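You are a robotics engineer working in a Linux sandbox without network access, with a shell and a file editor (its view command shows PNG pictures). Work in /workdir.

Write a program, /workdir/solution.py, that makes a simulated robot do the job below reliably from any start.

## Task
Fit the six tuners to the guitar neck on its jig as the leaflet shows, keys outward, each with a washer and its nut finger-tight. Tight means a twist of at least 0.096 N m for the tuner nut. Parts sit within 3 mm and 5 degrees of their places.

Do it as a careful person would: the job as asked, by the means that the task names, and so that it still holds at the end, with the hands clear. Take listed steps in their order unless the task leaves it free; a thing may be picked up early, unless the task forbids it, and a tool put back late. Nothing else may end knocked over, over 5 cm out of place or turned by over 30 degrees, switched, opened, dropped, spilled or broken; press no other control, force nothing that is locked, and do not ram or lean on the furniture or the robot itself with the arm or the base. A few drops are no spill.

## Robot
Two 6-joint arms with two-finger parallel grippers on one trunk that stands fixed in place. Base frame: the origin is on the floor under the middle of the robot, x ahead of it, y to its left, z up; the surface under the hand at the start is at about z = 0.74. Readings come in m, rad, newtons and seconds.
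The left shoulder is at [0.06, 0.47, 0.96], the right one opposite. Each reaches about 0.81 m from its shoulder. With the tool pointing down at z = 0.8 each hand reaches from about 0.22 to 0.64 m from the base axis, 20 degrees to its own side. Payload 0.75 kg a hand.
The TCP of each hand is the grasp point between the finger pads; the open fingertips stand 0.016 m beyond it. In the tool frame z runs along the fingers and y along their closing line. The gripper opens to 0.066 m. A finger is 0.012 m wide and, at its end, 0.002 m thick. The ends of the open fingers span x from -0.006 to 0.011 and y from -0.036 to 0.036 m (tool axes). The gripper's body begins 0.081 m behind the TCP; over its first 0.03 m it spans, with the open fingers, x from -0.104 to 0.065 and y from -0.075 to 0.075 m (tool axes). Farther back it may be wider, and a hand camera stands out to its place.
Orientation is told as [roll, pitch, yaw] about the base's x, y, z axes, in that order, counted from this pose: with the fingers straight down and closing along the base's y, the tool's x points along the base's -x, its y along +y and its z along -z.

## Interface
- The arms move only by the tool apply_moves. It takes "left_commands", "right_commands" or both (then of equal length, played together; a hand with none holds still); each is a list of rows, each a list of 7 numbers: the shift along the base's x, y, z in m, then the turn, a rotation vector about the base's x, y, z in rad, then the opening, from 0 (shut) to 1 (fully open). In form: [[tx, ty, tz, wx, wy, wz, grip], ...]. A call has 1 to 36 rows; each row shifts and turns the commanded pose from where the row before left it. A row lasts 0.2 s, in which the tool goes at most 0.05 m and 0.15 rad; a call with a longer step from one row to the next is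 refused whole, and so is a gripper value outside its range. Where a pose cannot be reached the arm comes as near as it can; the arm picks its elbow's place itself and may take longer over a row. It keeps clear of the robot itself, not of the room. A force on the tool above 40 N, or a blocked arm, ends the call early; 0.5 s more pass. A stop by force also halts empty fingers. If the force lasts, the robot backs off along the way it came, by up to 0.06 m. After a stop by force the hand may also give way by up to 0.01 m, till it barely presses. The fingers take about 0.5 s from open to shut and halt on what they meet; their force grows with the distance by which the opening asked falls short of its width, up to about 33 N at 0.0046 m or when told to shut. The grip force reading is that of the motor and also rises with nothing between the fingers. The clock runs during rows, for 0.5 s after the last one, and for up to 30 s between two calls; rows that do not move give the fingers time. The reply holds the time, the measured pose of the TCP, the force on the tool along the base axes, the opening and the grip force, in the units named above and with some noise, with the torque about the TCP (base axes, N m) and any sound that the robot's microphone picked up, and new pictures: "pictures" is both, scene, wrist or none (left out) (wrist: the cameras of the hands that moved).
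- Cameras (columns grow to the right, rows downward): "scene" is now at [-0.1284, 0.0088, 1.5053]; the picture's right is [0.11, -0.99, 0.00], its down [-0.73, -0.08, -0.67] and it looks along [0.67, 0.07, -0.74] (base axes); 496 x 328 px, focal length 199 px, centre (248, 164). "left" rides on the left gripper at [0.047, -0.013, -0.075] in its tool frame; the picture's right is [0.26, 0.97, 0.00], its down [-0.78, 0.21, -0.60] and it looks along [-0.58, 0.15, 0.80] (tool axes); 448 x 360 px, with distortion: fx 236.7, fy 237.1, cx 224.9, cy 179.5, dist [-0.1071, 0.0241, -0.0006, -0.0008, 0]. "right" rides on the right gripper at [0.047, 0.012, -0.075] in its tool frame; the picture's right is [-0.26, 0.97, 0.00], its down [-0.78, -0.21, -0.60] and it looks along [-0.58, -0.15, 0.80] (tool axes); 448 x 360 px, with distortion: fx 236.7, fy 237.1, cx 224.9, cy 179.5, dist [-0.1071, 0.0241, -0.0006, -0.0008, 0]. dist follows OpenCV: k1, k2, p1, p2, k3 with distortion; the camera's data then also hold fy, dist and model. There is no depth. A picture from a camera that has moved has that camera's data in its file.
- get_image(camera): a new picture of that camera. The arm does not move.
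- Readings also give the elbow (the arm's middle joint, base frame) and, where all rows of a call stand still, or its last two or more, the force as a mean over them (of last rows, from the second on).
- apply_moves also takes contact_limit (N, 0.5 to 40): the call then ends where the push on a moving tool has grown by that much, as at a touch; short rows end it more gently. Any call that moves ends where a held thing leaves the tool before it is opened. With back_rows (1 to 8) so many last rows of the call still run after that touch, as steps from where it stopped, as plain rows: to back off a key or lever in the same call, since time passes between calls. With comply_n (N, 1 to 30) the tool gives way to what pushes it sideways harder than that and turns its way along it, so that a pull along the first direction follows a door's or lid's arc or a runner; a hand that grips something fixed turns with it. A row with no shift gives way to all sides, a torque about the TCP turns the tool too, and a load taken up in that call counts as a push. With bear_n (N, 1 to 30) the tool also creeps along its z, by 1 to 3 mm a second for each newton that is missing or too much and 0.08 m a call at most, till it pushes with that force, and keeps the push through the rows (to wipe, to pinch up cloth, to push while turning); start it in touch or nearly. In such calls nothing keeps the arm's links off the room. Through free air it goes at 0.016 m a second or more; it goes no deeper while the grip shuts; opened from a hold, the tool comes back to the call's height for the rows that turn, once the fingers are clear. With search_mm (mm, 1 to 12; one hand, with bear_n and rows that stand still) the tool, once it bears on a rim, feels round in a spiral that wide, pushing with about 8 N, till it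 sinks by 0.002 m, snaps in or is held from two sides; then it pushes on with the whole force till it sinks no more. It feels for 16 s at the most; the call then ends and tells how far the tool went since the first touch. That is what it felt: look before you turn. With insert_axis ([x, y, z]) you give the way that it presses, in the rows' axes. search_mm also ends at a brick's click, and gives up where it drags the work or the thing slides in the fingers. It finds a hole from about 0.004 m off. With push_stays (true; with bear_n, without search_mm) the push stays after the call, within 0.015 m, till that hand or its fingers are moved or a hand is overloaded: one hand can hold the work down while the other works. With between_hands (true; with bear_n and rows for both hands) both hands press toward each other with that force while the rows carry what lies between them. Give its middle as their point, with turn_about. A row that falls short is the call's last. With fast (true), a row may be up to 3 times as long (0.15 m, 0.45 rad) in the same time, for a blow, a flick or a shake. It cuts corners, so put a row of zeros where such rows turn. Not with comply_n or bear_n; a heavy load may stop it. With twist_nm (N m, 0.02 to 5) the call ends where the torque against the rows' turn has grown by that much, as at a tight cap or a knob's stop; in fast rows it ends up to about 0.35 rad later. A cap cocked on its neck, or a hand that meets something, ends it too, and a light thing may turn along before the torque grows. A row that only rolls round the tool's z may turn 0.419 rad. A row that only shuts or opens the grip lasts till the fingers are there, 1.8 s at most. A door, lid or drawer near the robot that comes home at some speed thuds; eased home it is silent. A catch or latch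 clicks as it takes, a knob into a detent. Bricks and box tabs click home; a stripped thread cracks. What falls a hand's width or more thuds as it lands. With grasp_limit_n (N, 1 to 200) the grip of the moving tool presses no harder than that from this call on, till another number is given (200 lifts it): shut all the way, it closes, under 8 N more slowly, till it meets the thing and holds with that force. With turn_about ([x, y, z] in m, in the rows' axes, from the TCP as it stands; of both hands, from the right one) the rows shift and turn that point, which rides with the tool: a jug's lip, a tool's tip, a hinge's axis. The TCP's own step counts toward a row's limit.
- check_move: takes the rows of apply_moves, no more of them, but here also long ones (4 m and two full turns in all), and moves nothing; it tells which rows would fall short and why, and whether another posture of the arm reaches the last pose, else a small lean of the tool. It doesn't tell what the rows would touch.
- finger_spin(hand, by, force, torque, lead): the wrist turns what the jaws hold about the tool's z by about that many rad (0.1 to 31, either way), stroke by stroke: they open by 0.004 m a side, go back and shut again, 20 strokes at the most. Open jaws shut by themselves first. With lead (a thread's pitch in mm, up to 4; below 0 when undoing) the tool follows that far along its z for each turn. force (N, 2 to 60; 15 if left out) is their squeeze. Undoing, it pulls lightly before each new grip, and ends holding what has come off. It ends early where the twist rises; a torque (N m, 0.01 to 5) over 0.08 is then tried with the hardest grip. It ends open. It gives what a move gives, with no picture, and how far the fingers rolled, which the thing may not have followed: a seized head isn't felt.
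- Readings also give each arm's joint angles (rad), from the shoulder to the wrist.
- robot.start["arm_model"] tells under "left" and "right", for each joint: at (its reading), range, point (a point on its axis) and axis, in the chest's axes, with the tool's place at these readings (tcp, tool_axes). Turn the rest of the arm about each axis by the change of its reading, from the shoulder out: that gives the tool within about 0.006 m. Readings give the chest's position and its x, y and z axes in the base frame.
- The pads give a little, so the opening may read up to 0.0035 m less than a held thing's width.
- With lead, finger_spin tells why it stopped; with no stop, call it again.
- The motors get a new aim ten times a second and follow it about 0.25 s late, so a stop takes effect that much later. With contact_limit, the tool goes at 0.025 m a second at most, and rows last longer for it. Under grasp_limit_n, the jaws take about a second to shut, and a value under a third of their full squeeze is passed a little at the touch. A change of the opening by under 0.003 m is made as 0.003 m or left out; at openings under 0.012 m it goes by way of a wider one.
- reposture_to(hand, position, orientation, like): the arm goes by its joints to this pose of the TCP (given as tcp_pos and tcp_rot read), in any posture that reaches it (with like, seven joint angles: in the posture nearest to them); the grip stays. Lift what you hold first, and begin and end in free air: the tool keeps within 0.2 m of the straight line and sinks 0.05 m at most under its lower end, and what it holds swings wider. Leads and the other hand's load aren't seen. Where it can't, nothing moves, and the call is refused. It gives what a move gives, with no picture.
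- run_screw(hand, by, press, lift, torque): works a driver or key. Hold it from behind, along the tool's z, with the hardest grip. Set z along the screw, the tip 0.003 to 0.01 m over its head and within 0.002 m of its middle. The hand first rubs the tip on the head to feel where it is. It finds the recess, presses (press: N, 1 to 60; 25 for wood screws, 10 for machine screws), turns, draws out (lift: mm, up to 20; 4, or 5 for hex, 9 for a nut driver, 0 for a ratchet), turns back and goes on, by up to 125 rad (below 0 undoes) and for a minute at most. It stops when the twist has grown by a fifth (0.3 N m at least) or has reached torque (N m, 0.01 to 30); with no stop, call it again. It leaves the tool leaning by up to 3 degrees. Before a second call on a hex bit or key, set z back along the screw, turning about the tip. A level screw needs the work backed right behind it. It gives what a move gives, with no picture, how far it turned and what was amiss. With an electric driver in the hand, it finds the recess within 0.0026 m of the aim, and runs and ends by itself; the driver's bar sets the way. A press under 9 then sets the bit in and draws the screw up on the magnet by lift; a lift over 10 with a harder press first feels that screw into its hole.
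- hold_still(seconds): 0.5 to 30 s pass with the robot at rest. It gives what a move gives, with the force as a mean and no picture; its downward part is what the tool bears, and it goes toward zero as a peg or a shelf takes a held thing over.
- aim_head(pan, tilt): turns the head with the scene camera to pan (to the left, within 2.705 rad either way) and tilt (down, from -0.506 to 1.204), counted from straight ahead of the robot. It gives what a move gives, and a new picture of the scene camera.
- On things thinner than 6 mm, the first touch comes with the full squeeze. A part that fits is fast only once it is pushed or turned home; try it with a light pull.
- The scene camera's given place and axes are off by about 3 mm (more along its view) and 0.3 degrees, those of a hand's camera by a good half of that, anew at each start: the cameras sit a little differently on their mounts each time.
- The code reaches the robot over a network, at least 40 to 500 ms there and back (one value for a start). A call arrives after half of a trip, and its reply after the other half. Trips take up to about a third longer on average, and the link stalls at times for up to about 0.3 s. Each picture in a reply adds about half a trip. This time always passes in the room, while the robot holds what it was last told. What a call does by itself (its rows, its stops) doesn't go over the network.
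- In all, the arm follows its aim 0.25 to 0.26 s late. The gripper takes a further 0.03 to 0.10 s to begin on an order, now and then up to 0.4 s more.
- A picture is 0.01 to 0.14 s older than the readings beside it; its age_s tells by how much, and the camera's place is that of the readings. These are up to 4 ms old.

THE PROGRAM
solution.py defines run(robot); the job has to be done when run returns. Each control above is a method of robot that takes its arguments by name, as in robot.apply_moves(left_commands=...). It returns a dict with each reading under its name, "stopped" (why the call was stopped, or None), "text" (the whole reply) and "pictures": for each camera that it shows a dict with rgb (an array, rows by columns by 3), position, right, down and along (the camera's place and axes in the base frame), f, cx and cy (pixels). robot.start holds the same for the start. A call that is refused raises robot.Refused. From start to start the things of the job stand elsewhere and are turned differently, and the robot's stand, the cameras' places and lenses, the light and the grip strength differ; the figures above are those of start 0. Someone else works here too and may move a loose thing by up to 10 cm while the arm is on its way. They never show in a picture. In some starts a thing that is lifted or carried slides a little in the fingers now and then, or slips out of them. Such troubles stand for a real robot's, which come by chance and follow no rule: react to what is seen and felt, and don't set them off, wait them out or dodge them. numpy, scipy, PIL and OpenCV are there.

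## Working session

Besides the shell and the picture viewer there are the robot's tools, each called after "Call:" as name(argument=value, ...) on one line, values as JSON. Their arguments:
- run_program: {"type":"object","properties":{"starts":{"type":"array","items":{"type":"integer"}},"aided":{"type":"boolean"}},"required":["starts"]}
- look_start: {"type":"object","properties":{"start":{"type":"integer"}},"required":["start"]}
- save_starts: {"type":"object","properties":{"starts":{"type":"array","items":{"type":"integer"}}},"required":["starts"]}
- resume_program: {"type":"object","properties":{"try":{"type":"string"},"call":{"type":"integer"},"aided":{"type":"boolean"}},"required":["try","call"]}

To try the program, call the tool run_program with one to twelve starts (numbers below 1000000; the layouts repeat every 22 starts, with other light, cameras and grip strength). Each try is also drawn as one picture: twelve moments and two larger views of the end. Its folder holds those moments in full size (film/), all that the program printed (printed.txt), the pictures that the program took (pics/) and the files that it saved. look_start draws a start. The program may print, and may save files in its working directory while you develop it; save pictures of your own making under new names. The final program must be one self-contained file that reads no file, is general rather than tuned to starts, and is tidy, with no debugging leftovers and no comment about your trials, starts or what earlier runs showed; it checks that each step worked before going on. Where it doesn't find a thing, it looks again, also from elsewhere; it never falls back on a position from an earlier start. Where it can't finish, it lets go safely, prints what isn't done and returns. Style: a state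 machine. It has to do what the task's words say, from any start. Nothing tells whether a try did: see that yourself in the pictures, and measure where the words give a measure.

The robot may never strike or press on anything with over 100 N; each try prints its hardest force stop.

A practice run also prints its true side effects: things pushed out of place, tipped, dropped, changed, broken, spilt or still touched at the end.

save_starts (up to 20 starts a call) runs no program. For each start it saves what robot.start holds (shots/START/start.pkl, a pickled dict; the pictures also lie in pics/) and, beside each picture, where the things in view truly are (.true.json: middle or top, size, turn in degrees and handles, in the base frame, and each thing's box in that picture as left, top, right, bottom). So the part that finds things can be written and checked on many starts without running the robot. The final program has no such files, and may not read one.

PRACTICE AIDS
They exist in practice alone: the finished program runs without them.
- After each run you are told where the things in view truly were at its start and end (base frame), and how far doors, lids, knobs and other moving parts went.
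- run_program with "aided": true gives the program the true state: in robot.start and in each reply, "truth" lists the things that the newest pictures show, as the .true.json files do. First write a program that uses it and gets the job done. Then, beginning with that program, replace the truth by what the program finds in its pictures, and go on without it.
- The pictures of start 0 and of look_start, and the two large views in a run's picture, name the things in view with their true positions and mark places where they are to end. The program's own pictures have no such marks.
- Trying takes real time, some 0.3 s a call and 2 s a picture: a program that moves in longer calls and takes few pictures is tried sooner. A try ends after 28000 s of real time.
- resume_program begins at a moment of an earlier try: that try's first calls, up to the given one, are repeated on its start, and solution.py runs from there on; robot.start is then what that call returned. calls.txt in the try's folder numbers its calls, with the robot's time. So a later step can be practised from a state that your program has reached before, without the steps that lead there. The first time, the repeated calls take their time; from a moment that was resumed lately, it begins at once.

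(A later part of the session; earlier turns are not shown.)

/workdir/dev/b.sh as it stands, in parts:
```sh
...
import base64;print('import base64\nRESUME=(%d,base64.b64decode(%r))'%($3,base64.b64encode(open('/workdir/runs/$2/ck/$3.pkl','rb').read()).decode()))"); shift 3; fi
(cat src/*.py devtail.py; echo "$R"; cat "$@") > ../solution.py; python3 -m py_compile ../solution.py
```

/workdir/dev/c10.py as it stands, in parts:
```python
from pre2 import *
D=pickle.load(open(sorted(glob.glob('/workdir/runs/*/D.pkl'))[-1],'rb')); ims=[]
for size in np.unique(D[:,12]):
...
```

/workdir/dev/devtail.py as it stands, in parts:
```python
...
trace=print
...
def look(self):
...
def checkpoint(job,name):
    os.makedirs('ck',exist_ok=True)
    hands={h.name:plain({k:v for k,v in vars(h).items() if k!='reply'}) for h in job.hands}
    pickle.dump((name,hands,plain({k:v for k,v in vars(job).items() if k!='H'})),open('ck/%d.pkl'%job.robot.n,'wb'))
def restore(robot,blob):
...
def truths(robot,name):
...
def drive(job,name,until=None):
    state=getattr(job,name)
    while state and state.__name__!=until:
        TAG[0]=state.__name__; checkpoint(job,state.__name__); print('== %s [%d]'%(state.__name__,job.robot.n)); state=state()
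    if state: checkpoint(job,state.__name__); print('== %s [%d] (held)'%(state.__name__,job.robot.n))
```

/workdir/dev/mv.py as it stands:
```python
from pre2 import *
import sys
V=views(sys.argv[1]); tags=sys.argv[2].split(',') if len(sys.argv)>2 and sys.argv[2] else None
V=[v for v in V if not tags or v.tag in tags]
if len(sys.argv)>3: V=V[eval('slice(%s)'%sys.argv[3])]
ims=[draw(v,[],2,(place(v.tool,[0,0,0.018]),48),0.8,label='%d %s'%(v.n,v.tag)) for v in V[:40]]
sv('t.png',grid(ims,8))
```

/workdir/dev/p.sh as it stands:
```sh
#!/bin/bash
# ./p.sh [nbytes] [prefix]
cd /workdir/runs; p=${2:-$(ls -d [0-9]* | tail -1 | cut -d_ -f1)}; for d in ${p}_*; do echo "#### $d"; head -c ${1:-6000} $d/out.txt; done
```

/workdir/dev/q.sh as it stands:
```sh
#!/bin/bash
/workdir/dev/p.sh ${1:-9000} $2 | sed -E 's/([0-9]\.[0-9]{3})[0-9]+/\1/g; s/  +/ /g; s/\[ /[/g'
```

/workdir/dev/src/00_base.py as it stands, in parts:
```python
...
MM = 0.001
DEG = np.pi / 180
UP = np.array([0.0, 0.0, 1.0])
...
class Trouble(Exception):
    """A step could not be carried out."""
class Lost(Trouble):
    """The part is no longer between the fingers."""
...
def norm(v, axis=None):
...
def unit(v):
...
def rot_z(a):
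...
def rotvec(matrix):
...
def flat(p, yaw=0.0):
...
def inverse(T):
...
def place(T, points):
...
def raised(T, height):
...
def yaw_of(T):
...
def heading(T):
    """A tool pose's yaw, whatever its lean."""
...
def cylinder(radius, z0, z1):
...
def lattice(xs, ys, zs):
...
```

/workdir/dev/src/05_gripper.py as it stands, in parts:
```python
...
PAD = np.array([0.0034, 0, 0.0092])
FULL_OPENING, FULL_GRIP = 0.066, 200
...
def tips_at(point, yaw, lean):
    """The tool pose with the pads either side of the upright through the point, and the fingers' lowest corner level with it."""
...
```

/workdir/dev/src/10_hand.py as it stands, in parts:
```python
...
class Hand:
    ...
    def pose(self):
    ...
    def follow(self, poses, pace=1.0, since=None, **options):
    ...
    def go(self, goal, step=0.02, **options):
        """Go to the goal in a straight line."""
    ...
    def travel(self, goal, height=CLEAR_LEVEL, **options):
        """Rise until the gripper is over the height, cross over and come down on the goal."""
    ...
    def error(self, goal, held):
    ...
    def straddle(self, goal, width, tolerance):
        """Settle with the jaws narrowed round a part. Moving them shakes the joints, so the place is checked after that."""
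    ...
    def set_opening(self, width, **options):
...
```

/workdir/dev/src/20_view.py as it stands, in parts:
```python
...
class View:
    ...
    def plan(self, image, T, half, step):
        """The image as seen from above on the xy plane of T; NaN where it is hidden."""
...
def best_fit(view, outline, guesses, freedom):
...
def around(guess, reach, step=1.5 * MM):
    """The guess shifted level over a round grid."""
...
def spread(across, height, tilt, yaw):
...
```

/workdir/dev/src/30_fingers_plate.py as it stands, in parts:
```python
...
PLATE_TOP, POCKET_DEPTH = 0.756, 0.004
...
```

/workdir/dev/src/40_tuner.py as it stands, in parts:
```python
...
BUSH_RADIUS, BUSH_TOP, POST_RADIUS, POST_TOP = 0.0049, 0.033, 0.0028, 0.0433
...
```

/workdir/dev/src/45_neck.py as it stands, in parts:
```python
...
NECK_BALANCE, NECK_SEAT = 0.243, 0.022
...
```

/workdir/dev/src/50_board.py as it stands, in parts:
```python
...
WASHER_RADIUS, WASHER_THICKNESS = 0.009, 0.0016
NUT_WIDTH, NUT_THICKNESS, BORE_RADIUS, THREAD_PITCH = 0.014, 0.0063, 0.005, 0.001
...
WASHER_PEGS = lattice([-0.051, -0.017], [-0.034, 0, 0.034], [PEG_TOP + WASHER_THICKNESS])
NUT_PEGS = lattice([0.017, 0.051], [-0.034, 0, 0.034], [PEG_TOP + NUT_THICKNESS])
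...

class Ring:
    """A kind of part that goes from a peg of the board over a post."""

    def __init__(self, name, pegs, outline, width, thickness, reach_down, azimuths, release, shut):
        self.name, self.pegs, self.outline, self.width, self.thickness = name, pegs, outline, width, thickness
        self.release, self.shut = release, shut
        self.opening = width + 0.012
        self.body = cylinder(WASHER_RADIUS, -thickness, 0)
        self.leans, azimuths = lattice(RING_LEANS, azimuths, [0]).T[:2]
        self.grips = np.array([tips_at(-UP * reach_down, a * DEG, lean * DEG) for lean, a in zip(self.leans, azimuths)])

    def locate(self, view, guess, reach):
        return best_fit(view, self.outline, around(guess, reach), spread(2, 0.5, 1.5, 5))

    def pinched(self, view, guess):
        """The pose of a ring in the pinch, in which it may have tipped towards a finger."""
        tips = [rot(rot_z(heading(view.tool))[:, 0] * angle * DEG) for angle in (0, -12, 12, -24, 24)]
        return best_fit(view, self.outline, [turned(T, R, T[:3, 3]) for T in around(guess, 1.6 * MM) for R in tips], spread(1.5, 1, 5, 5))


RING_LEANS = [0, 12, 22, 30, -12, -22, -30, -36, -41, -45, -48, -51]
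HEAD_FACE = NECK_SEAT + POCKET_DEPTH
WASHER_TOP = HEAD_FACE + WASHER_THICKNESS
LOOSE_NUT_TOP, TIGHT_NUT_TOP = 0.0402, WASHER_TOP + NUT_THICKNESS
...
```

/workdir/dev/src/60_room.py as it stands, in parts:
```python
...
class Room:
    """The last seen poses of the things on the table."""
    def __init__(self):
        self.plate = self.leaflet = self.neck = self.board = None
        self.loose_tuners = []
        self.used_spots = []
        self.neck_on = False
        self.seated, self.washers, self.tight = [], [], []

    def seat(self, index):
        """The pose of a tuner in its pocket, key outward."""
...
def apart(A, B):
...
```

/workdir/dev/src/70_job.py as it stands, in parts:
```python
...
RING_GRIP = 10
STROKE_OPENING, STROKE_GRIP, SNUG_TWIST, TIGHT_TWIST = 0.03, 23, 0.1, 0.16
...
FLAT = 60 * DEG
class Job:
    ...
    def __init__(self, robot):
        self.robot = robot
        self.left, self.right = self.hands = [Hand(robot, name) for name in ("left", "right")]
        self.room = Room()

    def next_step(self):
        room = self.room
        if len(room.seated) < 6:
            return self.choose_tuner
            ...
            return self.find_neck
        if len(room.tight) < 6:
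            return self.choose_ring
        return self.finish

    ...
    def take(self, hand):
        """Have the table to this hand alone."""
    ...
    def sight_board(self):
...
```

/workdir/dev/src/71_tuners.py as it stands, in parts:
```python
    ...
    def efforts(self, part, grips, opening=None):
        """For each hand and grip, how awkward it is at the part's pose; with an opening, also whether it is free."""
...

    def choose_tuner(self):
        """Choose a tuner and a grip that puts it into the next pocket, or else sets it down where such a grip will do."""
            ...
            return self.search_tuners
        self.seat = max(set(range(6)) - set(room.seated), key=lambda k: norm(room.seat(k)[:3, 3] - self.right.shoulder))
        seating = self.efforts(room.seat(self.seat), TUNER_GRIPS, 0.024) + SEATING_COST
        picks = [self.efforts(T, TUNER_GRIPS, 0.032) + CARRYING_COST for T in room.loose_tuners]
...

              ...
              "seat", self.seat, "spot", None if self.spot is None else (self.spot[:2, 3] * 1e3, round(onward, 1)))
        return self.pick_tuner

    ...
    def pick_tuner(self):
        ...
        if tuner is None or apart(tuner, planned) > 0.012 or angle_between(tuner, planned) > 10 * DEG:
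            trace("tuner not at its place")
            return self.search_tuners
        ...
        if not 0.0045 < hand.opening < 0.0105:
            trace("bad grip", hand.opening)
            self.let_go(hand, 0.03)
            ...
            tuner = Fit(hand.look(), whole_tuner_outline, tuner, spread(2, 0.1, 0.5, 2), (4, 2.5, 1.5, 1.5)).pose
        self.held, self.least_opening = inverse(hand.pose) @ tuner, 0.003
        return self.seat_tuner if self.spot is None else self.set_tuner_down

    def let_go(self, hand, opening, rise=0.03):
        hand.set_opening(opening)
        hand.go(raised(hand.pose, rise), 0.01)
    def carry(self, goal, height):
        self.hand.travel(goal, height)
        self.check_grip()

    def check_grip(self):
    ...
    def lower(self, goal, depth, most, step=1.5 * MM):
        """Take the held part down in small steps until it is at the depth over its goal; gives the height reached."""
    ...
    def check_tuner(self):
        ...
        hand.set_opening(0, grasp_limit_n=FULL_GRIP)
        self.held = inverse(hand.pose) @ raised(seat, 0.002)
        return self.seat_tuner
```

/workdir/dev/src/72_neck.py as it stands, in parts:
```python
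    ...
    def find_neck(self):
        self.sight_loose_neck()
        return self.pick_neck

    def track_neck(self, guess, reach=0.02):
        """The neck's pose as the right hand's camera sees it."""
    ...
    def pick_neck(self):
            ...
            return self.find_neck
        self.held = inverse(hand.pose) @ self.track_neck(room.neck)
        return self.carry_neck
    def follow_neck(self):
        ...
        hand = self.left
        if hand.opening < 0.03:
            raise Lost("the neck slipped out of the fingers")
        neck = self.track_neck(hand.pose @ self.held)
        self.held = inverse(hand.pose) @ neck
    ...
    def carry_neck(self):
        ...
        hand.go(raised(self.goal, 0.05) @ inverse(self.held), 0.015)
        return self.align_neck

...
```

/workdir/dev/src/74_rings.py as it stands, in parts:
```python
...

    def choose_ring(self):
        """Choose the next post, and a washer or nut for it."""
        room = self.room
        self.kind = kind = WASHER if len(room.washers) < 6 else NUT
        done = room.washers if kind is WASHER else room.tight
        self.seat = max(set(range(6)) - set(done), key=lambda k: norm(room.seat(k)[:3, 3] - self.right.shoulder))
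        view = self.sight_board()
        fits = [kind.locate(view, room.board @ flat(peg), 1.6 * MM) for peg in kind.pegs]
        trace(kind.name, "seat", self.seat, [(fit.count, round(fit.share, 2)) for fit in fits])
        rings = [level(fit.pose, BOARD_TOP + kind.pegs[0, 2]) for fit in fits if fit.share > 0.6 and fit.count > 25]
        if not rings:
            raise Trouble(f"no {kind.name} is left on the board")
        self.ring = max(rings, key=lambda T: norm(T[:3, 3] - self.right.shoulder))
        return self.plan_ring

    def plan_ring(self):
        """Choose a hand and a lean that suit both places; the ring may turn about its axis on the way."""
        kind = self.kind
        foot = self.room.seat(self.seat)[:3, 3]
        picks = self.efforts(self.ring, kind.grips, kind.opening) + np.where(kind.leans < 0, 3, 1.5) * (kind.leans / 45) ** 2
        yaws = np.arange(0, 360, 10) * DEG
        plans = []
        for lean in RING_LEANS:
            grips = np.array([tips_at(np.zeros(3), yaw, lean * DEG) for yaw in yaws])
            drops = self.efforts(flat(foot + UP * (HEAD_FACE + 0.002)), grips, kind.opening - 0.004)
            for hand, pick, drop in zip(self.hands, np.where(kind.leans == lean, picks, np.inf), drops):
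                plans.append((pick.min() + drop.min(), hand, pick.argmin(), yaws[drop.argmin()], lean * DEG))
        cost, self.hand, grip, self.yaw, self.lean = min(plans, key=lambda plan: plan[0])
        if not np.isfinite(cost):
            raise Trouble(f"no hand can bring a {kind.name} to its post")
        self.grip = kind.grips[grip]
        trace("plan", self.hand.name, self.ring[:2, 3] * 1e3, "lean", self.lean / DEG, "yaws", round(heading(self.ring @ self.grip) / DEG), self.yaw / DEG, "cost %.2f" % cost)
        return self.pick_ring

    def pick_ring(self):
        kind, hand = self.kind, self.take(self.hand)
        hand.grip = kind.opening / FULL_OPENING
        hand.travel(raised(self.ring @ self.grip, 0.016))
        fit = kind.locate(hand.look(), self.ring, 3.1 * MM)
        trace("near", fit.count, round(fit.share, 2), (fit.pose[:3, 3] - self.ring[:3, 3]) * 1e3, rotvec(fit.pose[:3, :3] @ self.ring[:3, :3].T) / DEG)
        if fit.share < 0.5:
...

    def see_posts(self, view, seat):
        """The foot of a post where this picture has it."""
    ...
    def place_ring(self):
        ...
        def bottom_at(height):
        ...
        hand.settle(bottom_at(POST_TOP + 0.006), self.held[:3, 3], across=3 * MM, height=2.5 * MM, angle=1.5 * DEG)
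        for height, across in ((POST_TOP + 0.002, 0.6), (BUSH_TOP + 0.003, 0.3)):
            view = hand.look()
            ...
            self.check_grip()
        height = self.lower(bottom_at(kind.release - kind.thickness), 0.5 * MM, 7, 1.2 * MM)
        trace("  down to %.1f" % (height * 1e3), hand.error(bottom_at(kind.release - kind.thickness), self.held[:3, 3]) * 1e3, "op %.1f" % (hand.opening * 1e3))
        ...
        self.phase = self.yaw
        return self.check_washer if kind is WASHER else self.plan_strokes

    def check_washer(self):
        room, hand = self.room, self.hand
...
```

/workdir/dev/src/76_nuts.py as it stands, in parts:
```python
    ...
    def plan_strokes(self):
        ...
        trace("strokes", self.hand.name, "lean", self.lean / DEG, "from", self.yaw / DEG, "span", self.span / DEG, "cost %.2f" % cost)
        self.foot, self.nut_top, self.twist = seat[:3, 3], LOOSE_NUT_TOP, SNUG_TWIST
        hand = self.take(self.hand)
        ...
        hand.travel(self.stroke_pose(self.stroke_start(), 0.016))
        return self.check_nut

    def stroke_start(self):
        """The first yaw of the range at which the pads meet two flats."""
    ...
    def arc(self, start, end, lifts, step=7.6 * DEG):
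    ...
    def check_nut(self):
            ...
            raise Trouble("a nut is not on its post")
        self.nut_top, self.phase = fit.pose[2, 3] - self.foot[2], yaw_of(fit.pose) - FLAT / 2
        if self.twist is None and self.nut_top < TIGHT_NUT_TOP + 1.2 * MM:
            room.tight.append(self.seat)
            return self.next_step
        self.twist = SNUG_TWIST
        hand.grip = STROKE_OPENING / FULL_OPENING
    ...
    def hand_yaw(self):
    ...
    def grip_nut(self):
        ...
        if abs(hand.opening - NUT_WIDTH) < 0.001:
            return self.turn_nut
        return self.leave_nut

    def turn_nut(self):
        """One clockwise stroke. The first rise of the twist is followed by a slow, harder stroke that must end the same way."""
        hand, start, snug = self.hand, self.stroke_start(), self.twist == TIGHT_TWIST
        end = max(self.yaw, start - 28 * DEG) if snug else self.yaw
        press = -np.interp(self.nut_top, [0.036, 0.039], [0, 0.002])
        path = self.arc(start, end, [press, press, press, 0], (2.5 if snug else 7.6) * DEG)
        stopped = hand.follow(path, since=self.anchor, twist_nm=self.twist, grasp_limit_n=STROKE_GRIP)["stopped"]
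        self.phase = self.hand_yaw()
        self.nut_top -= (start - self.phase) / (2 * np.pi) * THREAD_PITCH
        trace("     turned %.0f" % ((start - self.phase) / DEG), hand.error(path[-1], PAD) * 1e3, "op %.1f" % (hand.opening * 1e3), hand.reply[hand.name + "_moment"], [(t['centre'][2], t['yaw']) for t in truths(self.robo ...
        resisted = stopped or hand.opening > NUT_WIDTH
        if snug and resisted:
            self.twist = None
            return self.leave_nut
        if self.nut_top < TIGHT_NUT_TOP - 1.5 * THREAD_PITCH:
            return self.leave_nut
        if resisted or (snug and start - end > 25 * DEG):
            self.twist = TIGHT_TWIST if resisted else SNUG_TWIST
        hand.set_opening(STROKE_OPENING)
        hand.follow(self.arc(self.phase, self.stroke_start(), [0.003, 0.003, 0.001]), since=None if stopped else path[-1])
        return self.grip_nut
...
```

Call:
resume_program(try="033_start7", call=469, aided=true)

```text
start 7: the program ran to its end; ended at 891 s after 259 calls; force stops 0; side effects: none; picture: runs/042_start7/film.png
truly, at the start (base frame, m): guitar neck middle [0.248, 0.327, 0.754], turned -87.0 degrees; tuner middle [0.549, -0.098, 0.762], turned -51.0 degrees; fibre washer middle [0.427, -0.203, 0.761], turned -97.0 degrees; tuner middle [0.401, -0.385, 0.762], turned 83.0 degrees; fibre washer middle [0.461, -0.207, 0.761], turned -97.0 degrees; tuner middle [0.337, -0.317, 0.762], turned -59.0 degrees; fibre washer middle [0.495, -0.211, 0.761], turned -97.0 degrees; tuner middle [0.335, -0.176, 0.762], turned 41.0 degrees; fibre washer middle [0.423, -0.237, 0.761], turned -97.0 degrees; tuner middle [0.64, -0.169, 0.762], turned 9.0 degrees; fibre washer middle [0.457, -0.241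, 0.761], turned -97.0 degrees; tuner middle [0.282, -0.406, 0.762], turned -30.0 degrees; tuner nut middle [0.419, -0.271, 0.763], turned -97.0 degrees; tuner nut middle [0.453, -0.275, 0.763], turned -97.0 degrees; tuner nut middle [0.487, -0.278, 0.763], turned -97.0 degrees; tuner nut middle [0.415, -0.304, 0.763], turned -97.0 degrees
truly, at the end (base frame, m): guitar neck middle [0.394, 0.196, 0.778], turned -90.0 degrees; tuner middle [0.354, -0.034, 0.774], turned -90.0 degrees; tuner middle [0.433, -0.034, 0.774], turned 90.0 degrees; tuner middle [0.354, 0.004, 0.774], turned -90.0 degrees; tuner middle [0.354, -0.072, 0.774], turned -90.0 degrees; fibre washer middle [0.419, -0.072, 0.779], turned 143.0 degrees; tuner middle [0.433, -0.072, 0.774], turned 90.0 degrees; fibre washer middle [0.368, 0.004, 0.779], turned -123.0 degrees; peg board middle [0.453, -0.259, 0.752], turned -96.0 degrees; tuner leaflet middle [0.7, 0.165, 0.873], turned -85.0 degrees; tail block middle [0.358, 0.895, 0.76], turned 0.0 degrees; neck block middle [0.458, 0.89, 0.76], turned 0.0 degrees
```

```bash
cd /workdir/dev; ./q.sh 7000; python3 mv.py 042_start7 dropped,coax
```

```text
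#### 042_start7
relocate 1.0 [-0.39 -0.14 -0.99] 0.004
washer seat 4 [(15, 0.83), (19, 0.31), (22, 0.36), (45, 0.74), (45, 0.74), (18, 0.3)]
plan right [454.79 -248.67] lean 0.0 yaws 133 180.0 cost 1.00
near 47 0.77 [-0.75 0.54 -0.13] [-0.57 -0.21 -5.53]
 shut 10 [-0.63 -1.23 -0.61] op 17.0 share 0.60 tip 12 [12]
 shut 18 [0.37 0. -0.51] op 17.0 share 0.60 tip 2 [0]
 posts 60 0.52 [0.09 -0.16 0.21]
0 sh 0.89 off [-0.6 -0.04] at release [-0.51 -0.01 3.58] [([0.418, -0.072, 0.779], 0)]
 repick [-0.26 -0.27 -0.05] op 16.4 [([0.417, -0.073, 0.779], 1)]
 lifted op 16.4 [([0.418, -0.072, 0.789], 1)]
1 sh 0.86 off [0.95 -0.31] at release [0.96 0.37 3.01] [([0.418, -0.072, 0.779], 0)]
 repick [-0.45 -0.13 -0.05] op 16.7 [([0.418, -0.072, 0.779], 0)]
 lifted op 16.4 [([0.419, -0.071, 0.792], 1)]
2 sh 0.93 off [0.93 1.18] at release [0.96 1.12 3.16] [([0.418, -0.072, 0.779], 0)]
 repick [0.16 0.25 -0. ] op 16.4 [([0.418, -0.073, 0.779], 0)]
 lifted op 16.4 [([0.417, -0.073, 0.789], 1)]
3 sh 0.84 off [1.89 -0.64] at release [2.92 0.54 2.7 ] [([0.418, -0.073, 0.779], 0)]
 repick [-0.06 0.1 0.02] op 16.4 [([0.418, -0.072, 0.779], 0)]
 lifted op 16.4 [([0.418, -0.072, 0.79], 1)]
4 sh 0.95 off [-0.23 0.56] at release [-1.07 -0.22 3.04] [([0.418, -0.072, 0.779], 0)]
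 repick [-0.36 -0.42 -0.26] op 16.4 [([0.418, -0.072, 0.779], 0)]
 lifted op 16.4 [([0.419, -0.07, 0.789], 0)]
5 sh 0.84 off [-0.89 0.46] at release [-2.21 1.11 2.87] [([0.418, -0.072, 0.779], 0)]
 repick [-1.1 -1.04 -2.02] op 16.4 [([0.418, -0.072, 0.779], 0)]
 lifted op 13.3 [([0.418, -0.072, 0.779], 0)]
6 sh 0.57 off [0.7 -1.33] at release [0.31 -0.93 1.61] [([0.418, -0.072, 0.779], 0)]
 repick [0.11 0.89 -0.06] op 16.4 [([0.419, -0.073, 0.779], 0)]
 lifted op 16.4 [([0.42, -0.071, 0.789], 0)]
7 sh 0.93 off [-1.68 1.08] at release [-3.11 2.42 5.12] [([0.419, -0.072, 0.779], 0)]
 repick [0.33 0.57 0.04] op 16.4 [([0.419, -0.072, 0.779], 1)]
 [728] apply_moves stopped: stopped in row 1 (right hand): the held thing left the tool; the commanded pose is now the measured one
 [728] ['stopped in row 1 (right hand): the held thing left the tool; the commanded pose is now the measured one']
Traceback (most recent call last):
 File "solution.py", line 1726, in run
 f(job,name)
 ~^^^^^^^^^^
 File "solution.py", line 1775, in run
 hand.nudge(np.r_[0.7*hand.error(at(0),job.held[:3,3])[:2],0.002],job.held[:3,3])
 ~~~~~~~~~~^^^^^^^^^^^^^^^^^^^^^^^^^^^^^^^^^^^^^^^^^^^^^^^^^^^^^^^^^^^^^^^^^^^^^^
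 File "solution.py", line 388, in nudge
 reply = self.send([[*step, 0, 0, 0, self.grip]], **options)
 File "solution.py", line 308, in send
 raise Lost("a part slipped out of the fingers")
<run_path>.Lost: a part slipped out of the fingers
```

```bash
cd /workdir/dev
python3 - <<'EOF'
def sub(f,a,b,n=1):
    s=open(f).read(); assert s.count(a)>=1,(f,a); open(f,'w').write(s.replace(a,b) if n==0 else s.replace(a,b,n))
s=open('src/50_board.py').read(); i=s.index('class Ring:')
s=s[:i]+'''class Ring:
    """A kind of part that goes from a peg of the board over a post."""

    def __init__(self, name, pegs, outline, width, thickness, reach_down, azimuths, pinch, shut):
        self.name, self.pegs, self.outline, self.width, self.thickness = name, pegs, outline, width, thickness
        self.pinch, self.shut, self.opening = pinch, shut, width + 0.012
        self.body = cylinder(WASHER_RADIUS, -thickness, 0)
        self.leans, azimuths = lattice(RING_LEANS, azimuths, [0]).T[:2]
        self.grips = np.array([tips_at(-UP * reach_down, a * DEG, lean * DEG) for lean, a in zip(self.leans, azimuths)])

    def locate(self, view, guess, reach):
        return best_fit(view, self.outline, around(guess, reach), spread(2, 0.5, 1.5, 5))


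RING_LEANS = [0, 12, 22, 30, -12, -22, -30, -36, -41, -45, -48, -51]
HEAD_FACE = NECK_SEAT + POCKET_DEPTH
WASHER_TOP = HEAD_FACE + WASHER_THICKNESS
LOOSE_NUT_TOP, TIGHT_NUT_TOP = 0.0402, WASHER_TOP + NUT_THICKNESS
WASHER = Ring("washer", WASHER_PEGS, washer_outline, 2 * WASHER_RADIUS, WASHER_THICKNESS, 0.004, range(0, 360, 10), 0.0153, 0.0145)
NUT = Ring("nut", NUT_PEGS, nut_outline, NUT_WIDTH, NUT_THICKNESS, 0.005, range(30, 360, 60), 0.0126, 0)


'''
open('src/50_board.py','w').write(s)
sub('src/60_room.py','''        self.seated, self.washers, self.tight = [], [], []
''','''        self.seated, self.washers, self.nuts, self.tight = [], [], [], []
        self.full_pegs = {kind.name: list(range(6)) for kind in (WASHER, NUT)}
''')
s=open('src/74_rings.py').read()
i=s.index('    def choose_ring'); j=s.index('    def see_posts')
s=s[:i]+'''    def choose_ring(self):
        """Choose the next post, and a washer or nut for it."""
        room = self.room
        self.kind = kind = WASHER if len(room.washers) < 6 else NUT
        self.seat = self.farthest_seat(room.washers if kind is WASHER else room.nuts)
        pegs = room.full_pegs[kind.name]
        if not pegs:
            raise Trouble(f"no {kind.name} is left on the board")
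        self.sight_board()
        self.peg = max(pegs, key=lambda k: norm(place(room.board, kind.pegs[k]) - self.right.shoulder))
        self.ring = room.board @ flat(kind.pegs[self.peg])
        return self.plan_ring

    def plan_ring(self):
        """Choose a hand and a lean that suit both places; the ring may turn about its axis on the way.

        An arm wavers most along its length, so the jaws should close across that.
        """
        kind = self.kind
        foot = self.room.seat(self.seat)[:3, 3]
        picks = self.efforts(self.ring, kind.grips, kind.opening) + np.where(kind.leans < 0, 3, 1.5) * (kind.leans / 45) ** 2
        picks += [0.8 * np.abs((self.ring @ kind.grips)[:, :3, 1] @ unit(self.ring[:3, 3] - hand.shoulder)) for hand in self.hands]
        yaws = np.arange(0, 360, 10) * DEG
        plans = []
        for lean in RING_LEANS:
            grips = np.array([tips_at(np.zeros(3), yaw, lean * DEG) for yaw in yaws])
            drops = self.efforts(flat(foot + UP * BUSH_TOP), grips, kind.opening - 0.004)
            for hand, pick, drop in zip(self.hands, np.where(kind.leans == lean, picks, np.inf), drops):
                plans.append((pick.min() + drop.min(), hand, pick.argmin(), yaws[drop.argmin()], lean * DEG))
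        cost, self.hand, grip, self.yaw, self.lean = min(plans, key=lambda plan: plan[0])
        if not np.isfinite(cost):
            raise Trouble(f"no hand can bring a {kind.name} to its post")
        self.grip = kind.grips[grip]
        trace("plan", kind.name, self.seat, self.hand.name, self.ring[:2, 3] * 1e3, "lean", self.lean / DEG, "yaws", round(heading(self.ring @ self.grip) / DEG), self.yaw / DEG, "cost %.2f" % cost)
        return self.pick_ring

    def pick_ring(self):
        kind, hand = self.kind, self.take(self.hand)
        hand.grip = kind.opening / FULL_OPENING
        hand.travel(raised(self.ring @ self.grip, 0.016))
        fit = kind.locate(hand.look(), self.ring, 3.1 * MM)
        trace("near", fit.count, round(fit.share, 2), (fit.pose[:3, 3] - self.ring[:3, 3]) * 1e3, rotvec(fit.pose[:3, :3] @ self.ring[:3, :3].T) / DEG)
        if fit.share < 0.5:
            raise Trouble(f"a {kind.name} is not where it was seen")
        ring = flat(fit.pose[:3, 3], yaw_of(fit.pose if kind is NUT else self.ring))
        hand.go(raised(ring @ self.grip, 0.002), 0.007)
        for _ in range(3):
            n = self.robot.n
            hand.straddle(ring @ self.grip, kind.width, np.array([1.8, 0.5, 1.3]) * MM)
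            hand.set_opening(kind.shut, grasp_limit_n=RING_GRIP)
            trace("  shut", self.robot.n - n, hand.error(ring @ self.grip, PAD) @ rot_z(heading(hand.pose)) * 1e3, "op %.1f" % (hand.opening * 1e3), [t['tilt'] for t in truths(self.robot, 'fibre washer') if norm(t['centre'][:2] - ring[:2, 3]) < 0.012])
            if kind.pinch + 0.0004 < hand.opening < kind.width + 0.0005:
                self.room.full_pegs[kind.name].remove(self.peg)
                self.hold(ring, kind.pinch)
                self.held[1, 3] = 0
                hand.go(raised(hand.pose, 0.014), 0.004)
                return self.place_ring
            hand.set_opening(kind.opening)
        raise Trouble(f"a {kind.name} can't be gripped")

'''+s[j:]
open('src/74_rings.py','w').write(s)
sub('src/74_rings.py','''        for height, across in ((POST_TOP + 0.002, 0.6), (BUSH_TOP + 0.003, 0.3)):''','''        for height, across in ((POST_TOP + 0.002, 0.6), (BUSH_TOP + 0.003, 0.35 if kind is NUT else 0.6)):''')
s=open('src/74_rings.py').read(); i=s.index('        height = self.lower(bottom_at(kind.release'); j=s.index('    def check_washer')
s=s[:i]+'''        if kind is NUT:
            height = self.lower(bottom_at(LOOSE_NUT_TOP - NUT_THICKNESS), 0.5 * MM, 5, 1.2 * MM)
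            trace("  down to %.1f" % (height * 1e3), hand.error(bottom_at(LOOSE_NUT_TOP - NUT_THICKNESS), self.held[:3, 3]) * 1e3, "op %.1f" % (hand.opening * 1e3))
        self.let_go(hand, kind.opening - 0.004, 0.02)
        if kind is WASHER:
            return self.check_washer
        self.room.nuts.append(self.seat)
        self.phase, self.nut_top = self.yaw, LOOSE_NUT_TOP
        return self.plan_strokes

'''+s[j:]
open('src/74_rings.py','w').write(s)
sub('src/71_tuners.py','''        self.seat = max(set(range(6)) - set(room.seated), key=lambda k: norm(room.seat(k)[:3, 3] - self.right.shoulder))
''','''        self.seat = self.farthest_seat(room.seated)
''')
sub('src/71_tuners.py','''    def choose_tuner(self):''','''    def farthest_seat(self, done):
        return max(set(range(6)) - set(done), key=lambda k: norm(self.room.seat(k)[:3, 3] - self.right.shoulder))

    def choose_tuner(self):''')
sub('src/71_tuners.py','''        self.held, self.least_opening = inverse(hand.pose) @ tuner, 0.003
''','''        self.hold(tuner, 0.003)
''')
sub('src/71_tuners.py','''    def let_go(self, hand, opening, rise=0.03):
''','''    def hold(self, part, least_opening):
        self.held, self.least_opening = inverse(self.hand.pose) @ part, least_opening

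    def let_go(self, hand, opening, rise=0.03):
        self.held = None
''')
sub('src/71_tuners.py','self.held = inverse(hand.pose) @ raised(seat, 0.002)','self.hold(raised(seat, 0.002), 0.003)')
sub('src/72_neck.py','self.held = inverse(hand.pose) @ self.track_neck(room.neck)','self.hold(self.track_neck(room.neck), 0.03)')
sub('src/72_neck.py','''        if hand.opening < 0.03:
            raise Lost("the neck slipped out of the fingers")
''','''        self.check_grip()
''')
sub('src/76_nuts.py','''        self.foot, self.nut_top, self.twist = seat[:3, 3], LOOSE_NUT_TOP, SNUG_TWIST''','''        self.foot, self.twist = seat[:3, 3], SNUG_TWIST''')
sub('src/76_nuts.py','''        self.nut_top, self.phase = fit.pose[2, 3] - self.foot[2], yaw_of(fit.pose) - FLAT / 2
        if self.twist is None and self.nut_top < TIGHT_NUT_TOP + 1.2 * MM:
''','''        top, self.phase = fit.pose[2, 3] - self.foot[2], yaw_of(fit.pose) - FLAT / 2
        if abs(top - self.nut_top) > 1.2 * MM:
            self.nut_top = top
        if self.twist is None and top < TIGHT_NUT_TOP + 1.2 * MM:
''')
s=open('src/76_nuts.py').read(); i=s.index('    def turn_nut'); j=s.index('        if snug and resisted:')
s=s[:i]+'''    def turn_nut(self):
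        """One clockwise stroke, bit by bit where the thread nears its end.

        The first rise of the twist is followed by a slow, harder stroke that must end the same way.
        """
        hand, start, snug = self.hand, self.stroke_start(), self.twist == TIGHT_TWIST
        end = max(self.yaw, start - 28 * DEG) if snug else self.yaw
        press = -np.interp(self.nut_top, [0.036, 0.039], [0, 0.002])
        path = [self.anchor] + self.arc(start, end, [press, press, press, 0], (2.5 if snug else 7.6) * DEG)
        free_turns = (self.nut_top - TIGHT_NUT_TOP) / THREAD_PITCH - 0.6
        count = len(path) if snug else max(int(free_turns * 360 / 7.6), 4)
        resisted = False
        while len(path) > 1 and not resisted:
            stopped = hand.follow(path[1:count + 1], since=path[0], twist_nm=self.twist, grasp_limit_n=STROKE_GRIP)["stopped"]
            path, count = path[min(count, len(path) - 1):], 4
            resisted = stopped or hand.opening > NUT_WIDTH or apart(hand.pose, path[0]) > 0.006
        self.phase = self.hand_yaw()
        self.nut_top -= (start - self.phase) / (2 * np.pi) * THREAD_PITCH
        trace("     turned %.0f" % ((start - self.phase) / DEG), hand.error(path[0], PAD) * 1e3, "op %.1f" % (hand.opening * 1e3), hand.reply[hand.name + "_moment"][2], [(t['centre'][2], t['yaw']) for t in truths(self.robot, 'tuner nut') if norm(t['centre'][:2] - self.foot[:2]) < 0.02])
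'''+s[j:]
s=s.replace('since=None if stopped else path[-1])','since=None if stopped else path[0])')
open('src/76_nuts.py','w').write(s)
sub('src/70_job.py','''        self.room = Room()
''','''        self.room = Room()
        self.hand = self.held = None
        self.setbacks = 0
''')
sub('src/70_job.py','''        if len(room.tight) < 6:
            return self.choose_ring
''','''        if len(room.tight) < len(room.nuts):
            return self.plan_strokes
        if len(room.tight) < 6:
            return self.choose_ring
''')
open('src/80_recover.py','w').write('''    # ------------------------------------------------------------ when a step fails

    def recover(self):
        self.setbacks += 1
        for hand in self.hands:
            self.let_go(hand, max(hand.opening + 0.012, 0.03), 0.04)
        return self.next_step if self.setbacks < 4 else self.finish


''')
sub('devtail.py','''print('== %s [%d]'%(state.__name__,job.robot.n)); state=state()
''','''print('== %s [%d]'%(state.__name__,job.robot.n))
        try: state=state()
        except (Trouble,job.robot.Refused) as t:
            print('!! TROUBLE',type(t).__name__,t,'[%d]'%job.robot.n); job.trouble=t; state=job.recover
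''')
sub('devtail.py',"if k!='H'}","if k not in ('H','trouble')}")
EOF
cat > rep.py <<'EOF'
import sys,glob,re,os
# summary of runs: rep.py first [last]
a=int(sys.argv[1]); b=int(sys.argv[2]) if len(sys.argv)>2 else 999
for d in sorted(glob.glob('/workdir/runs/*')):
    n=int(os.path.basename(d).split('_')[0])
    if not a<=n<=b or not os.path.exists(d+'/out.txt'): continue
    L=open(d+'/out.txt').read().split('\n'); st=[l.split()[1] for l in L if l.startswith('== ')]
    c=lambda s: st.count(s)
    print('####',os.path.basename(d),'last:',[l for l in L if l.startswith('== ')][-1][3:],'| pickT',c('pick_tuner'),'seat',c('seat_tuner'),'down',c('set_tuner_down'),'neck',c('pick_neck'),c('align_neck'),'ring',c('pick_ring'),'chkW',c('check_washer'),'plans',c('plan_strokes'),'chkN',c('check_nut'),'strokes',c('turn_nut'))
    cur=''
    for i,l in enumerate(L):
        if l.startswith('== '): cur=l[3:]
        if l.startswith('!!') or 'Error' in l or ('stopped' in l and 'torque grew' not in l and "['" not in l) or any(w in l for w in ('thud','crack','heard','bad grip','not at its')): print('   ',cur,'|',re.sub(' +',' ',l)[:170])
EOF
./b.sh main.py
```

```text
(no output)
```

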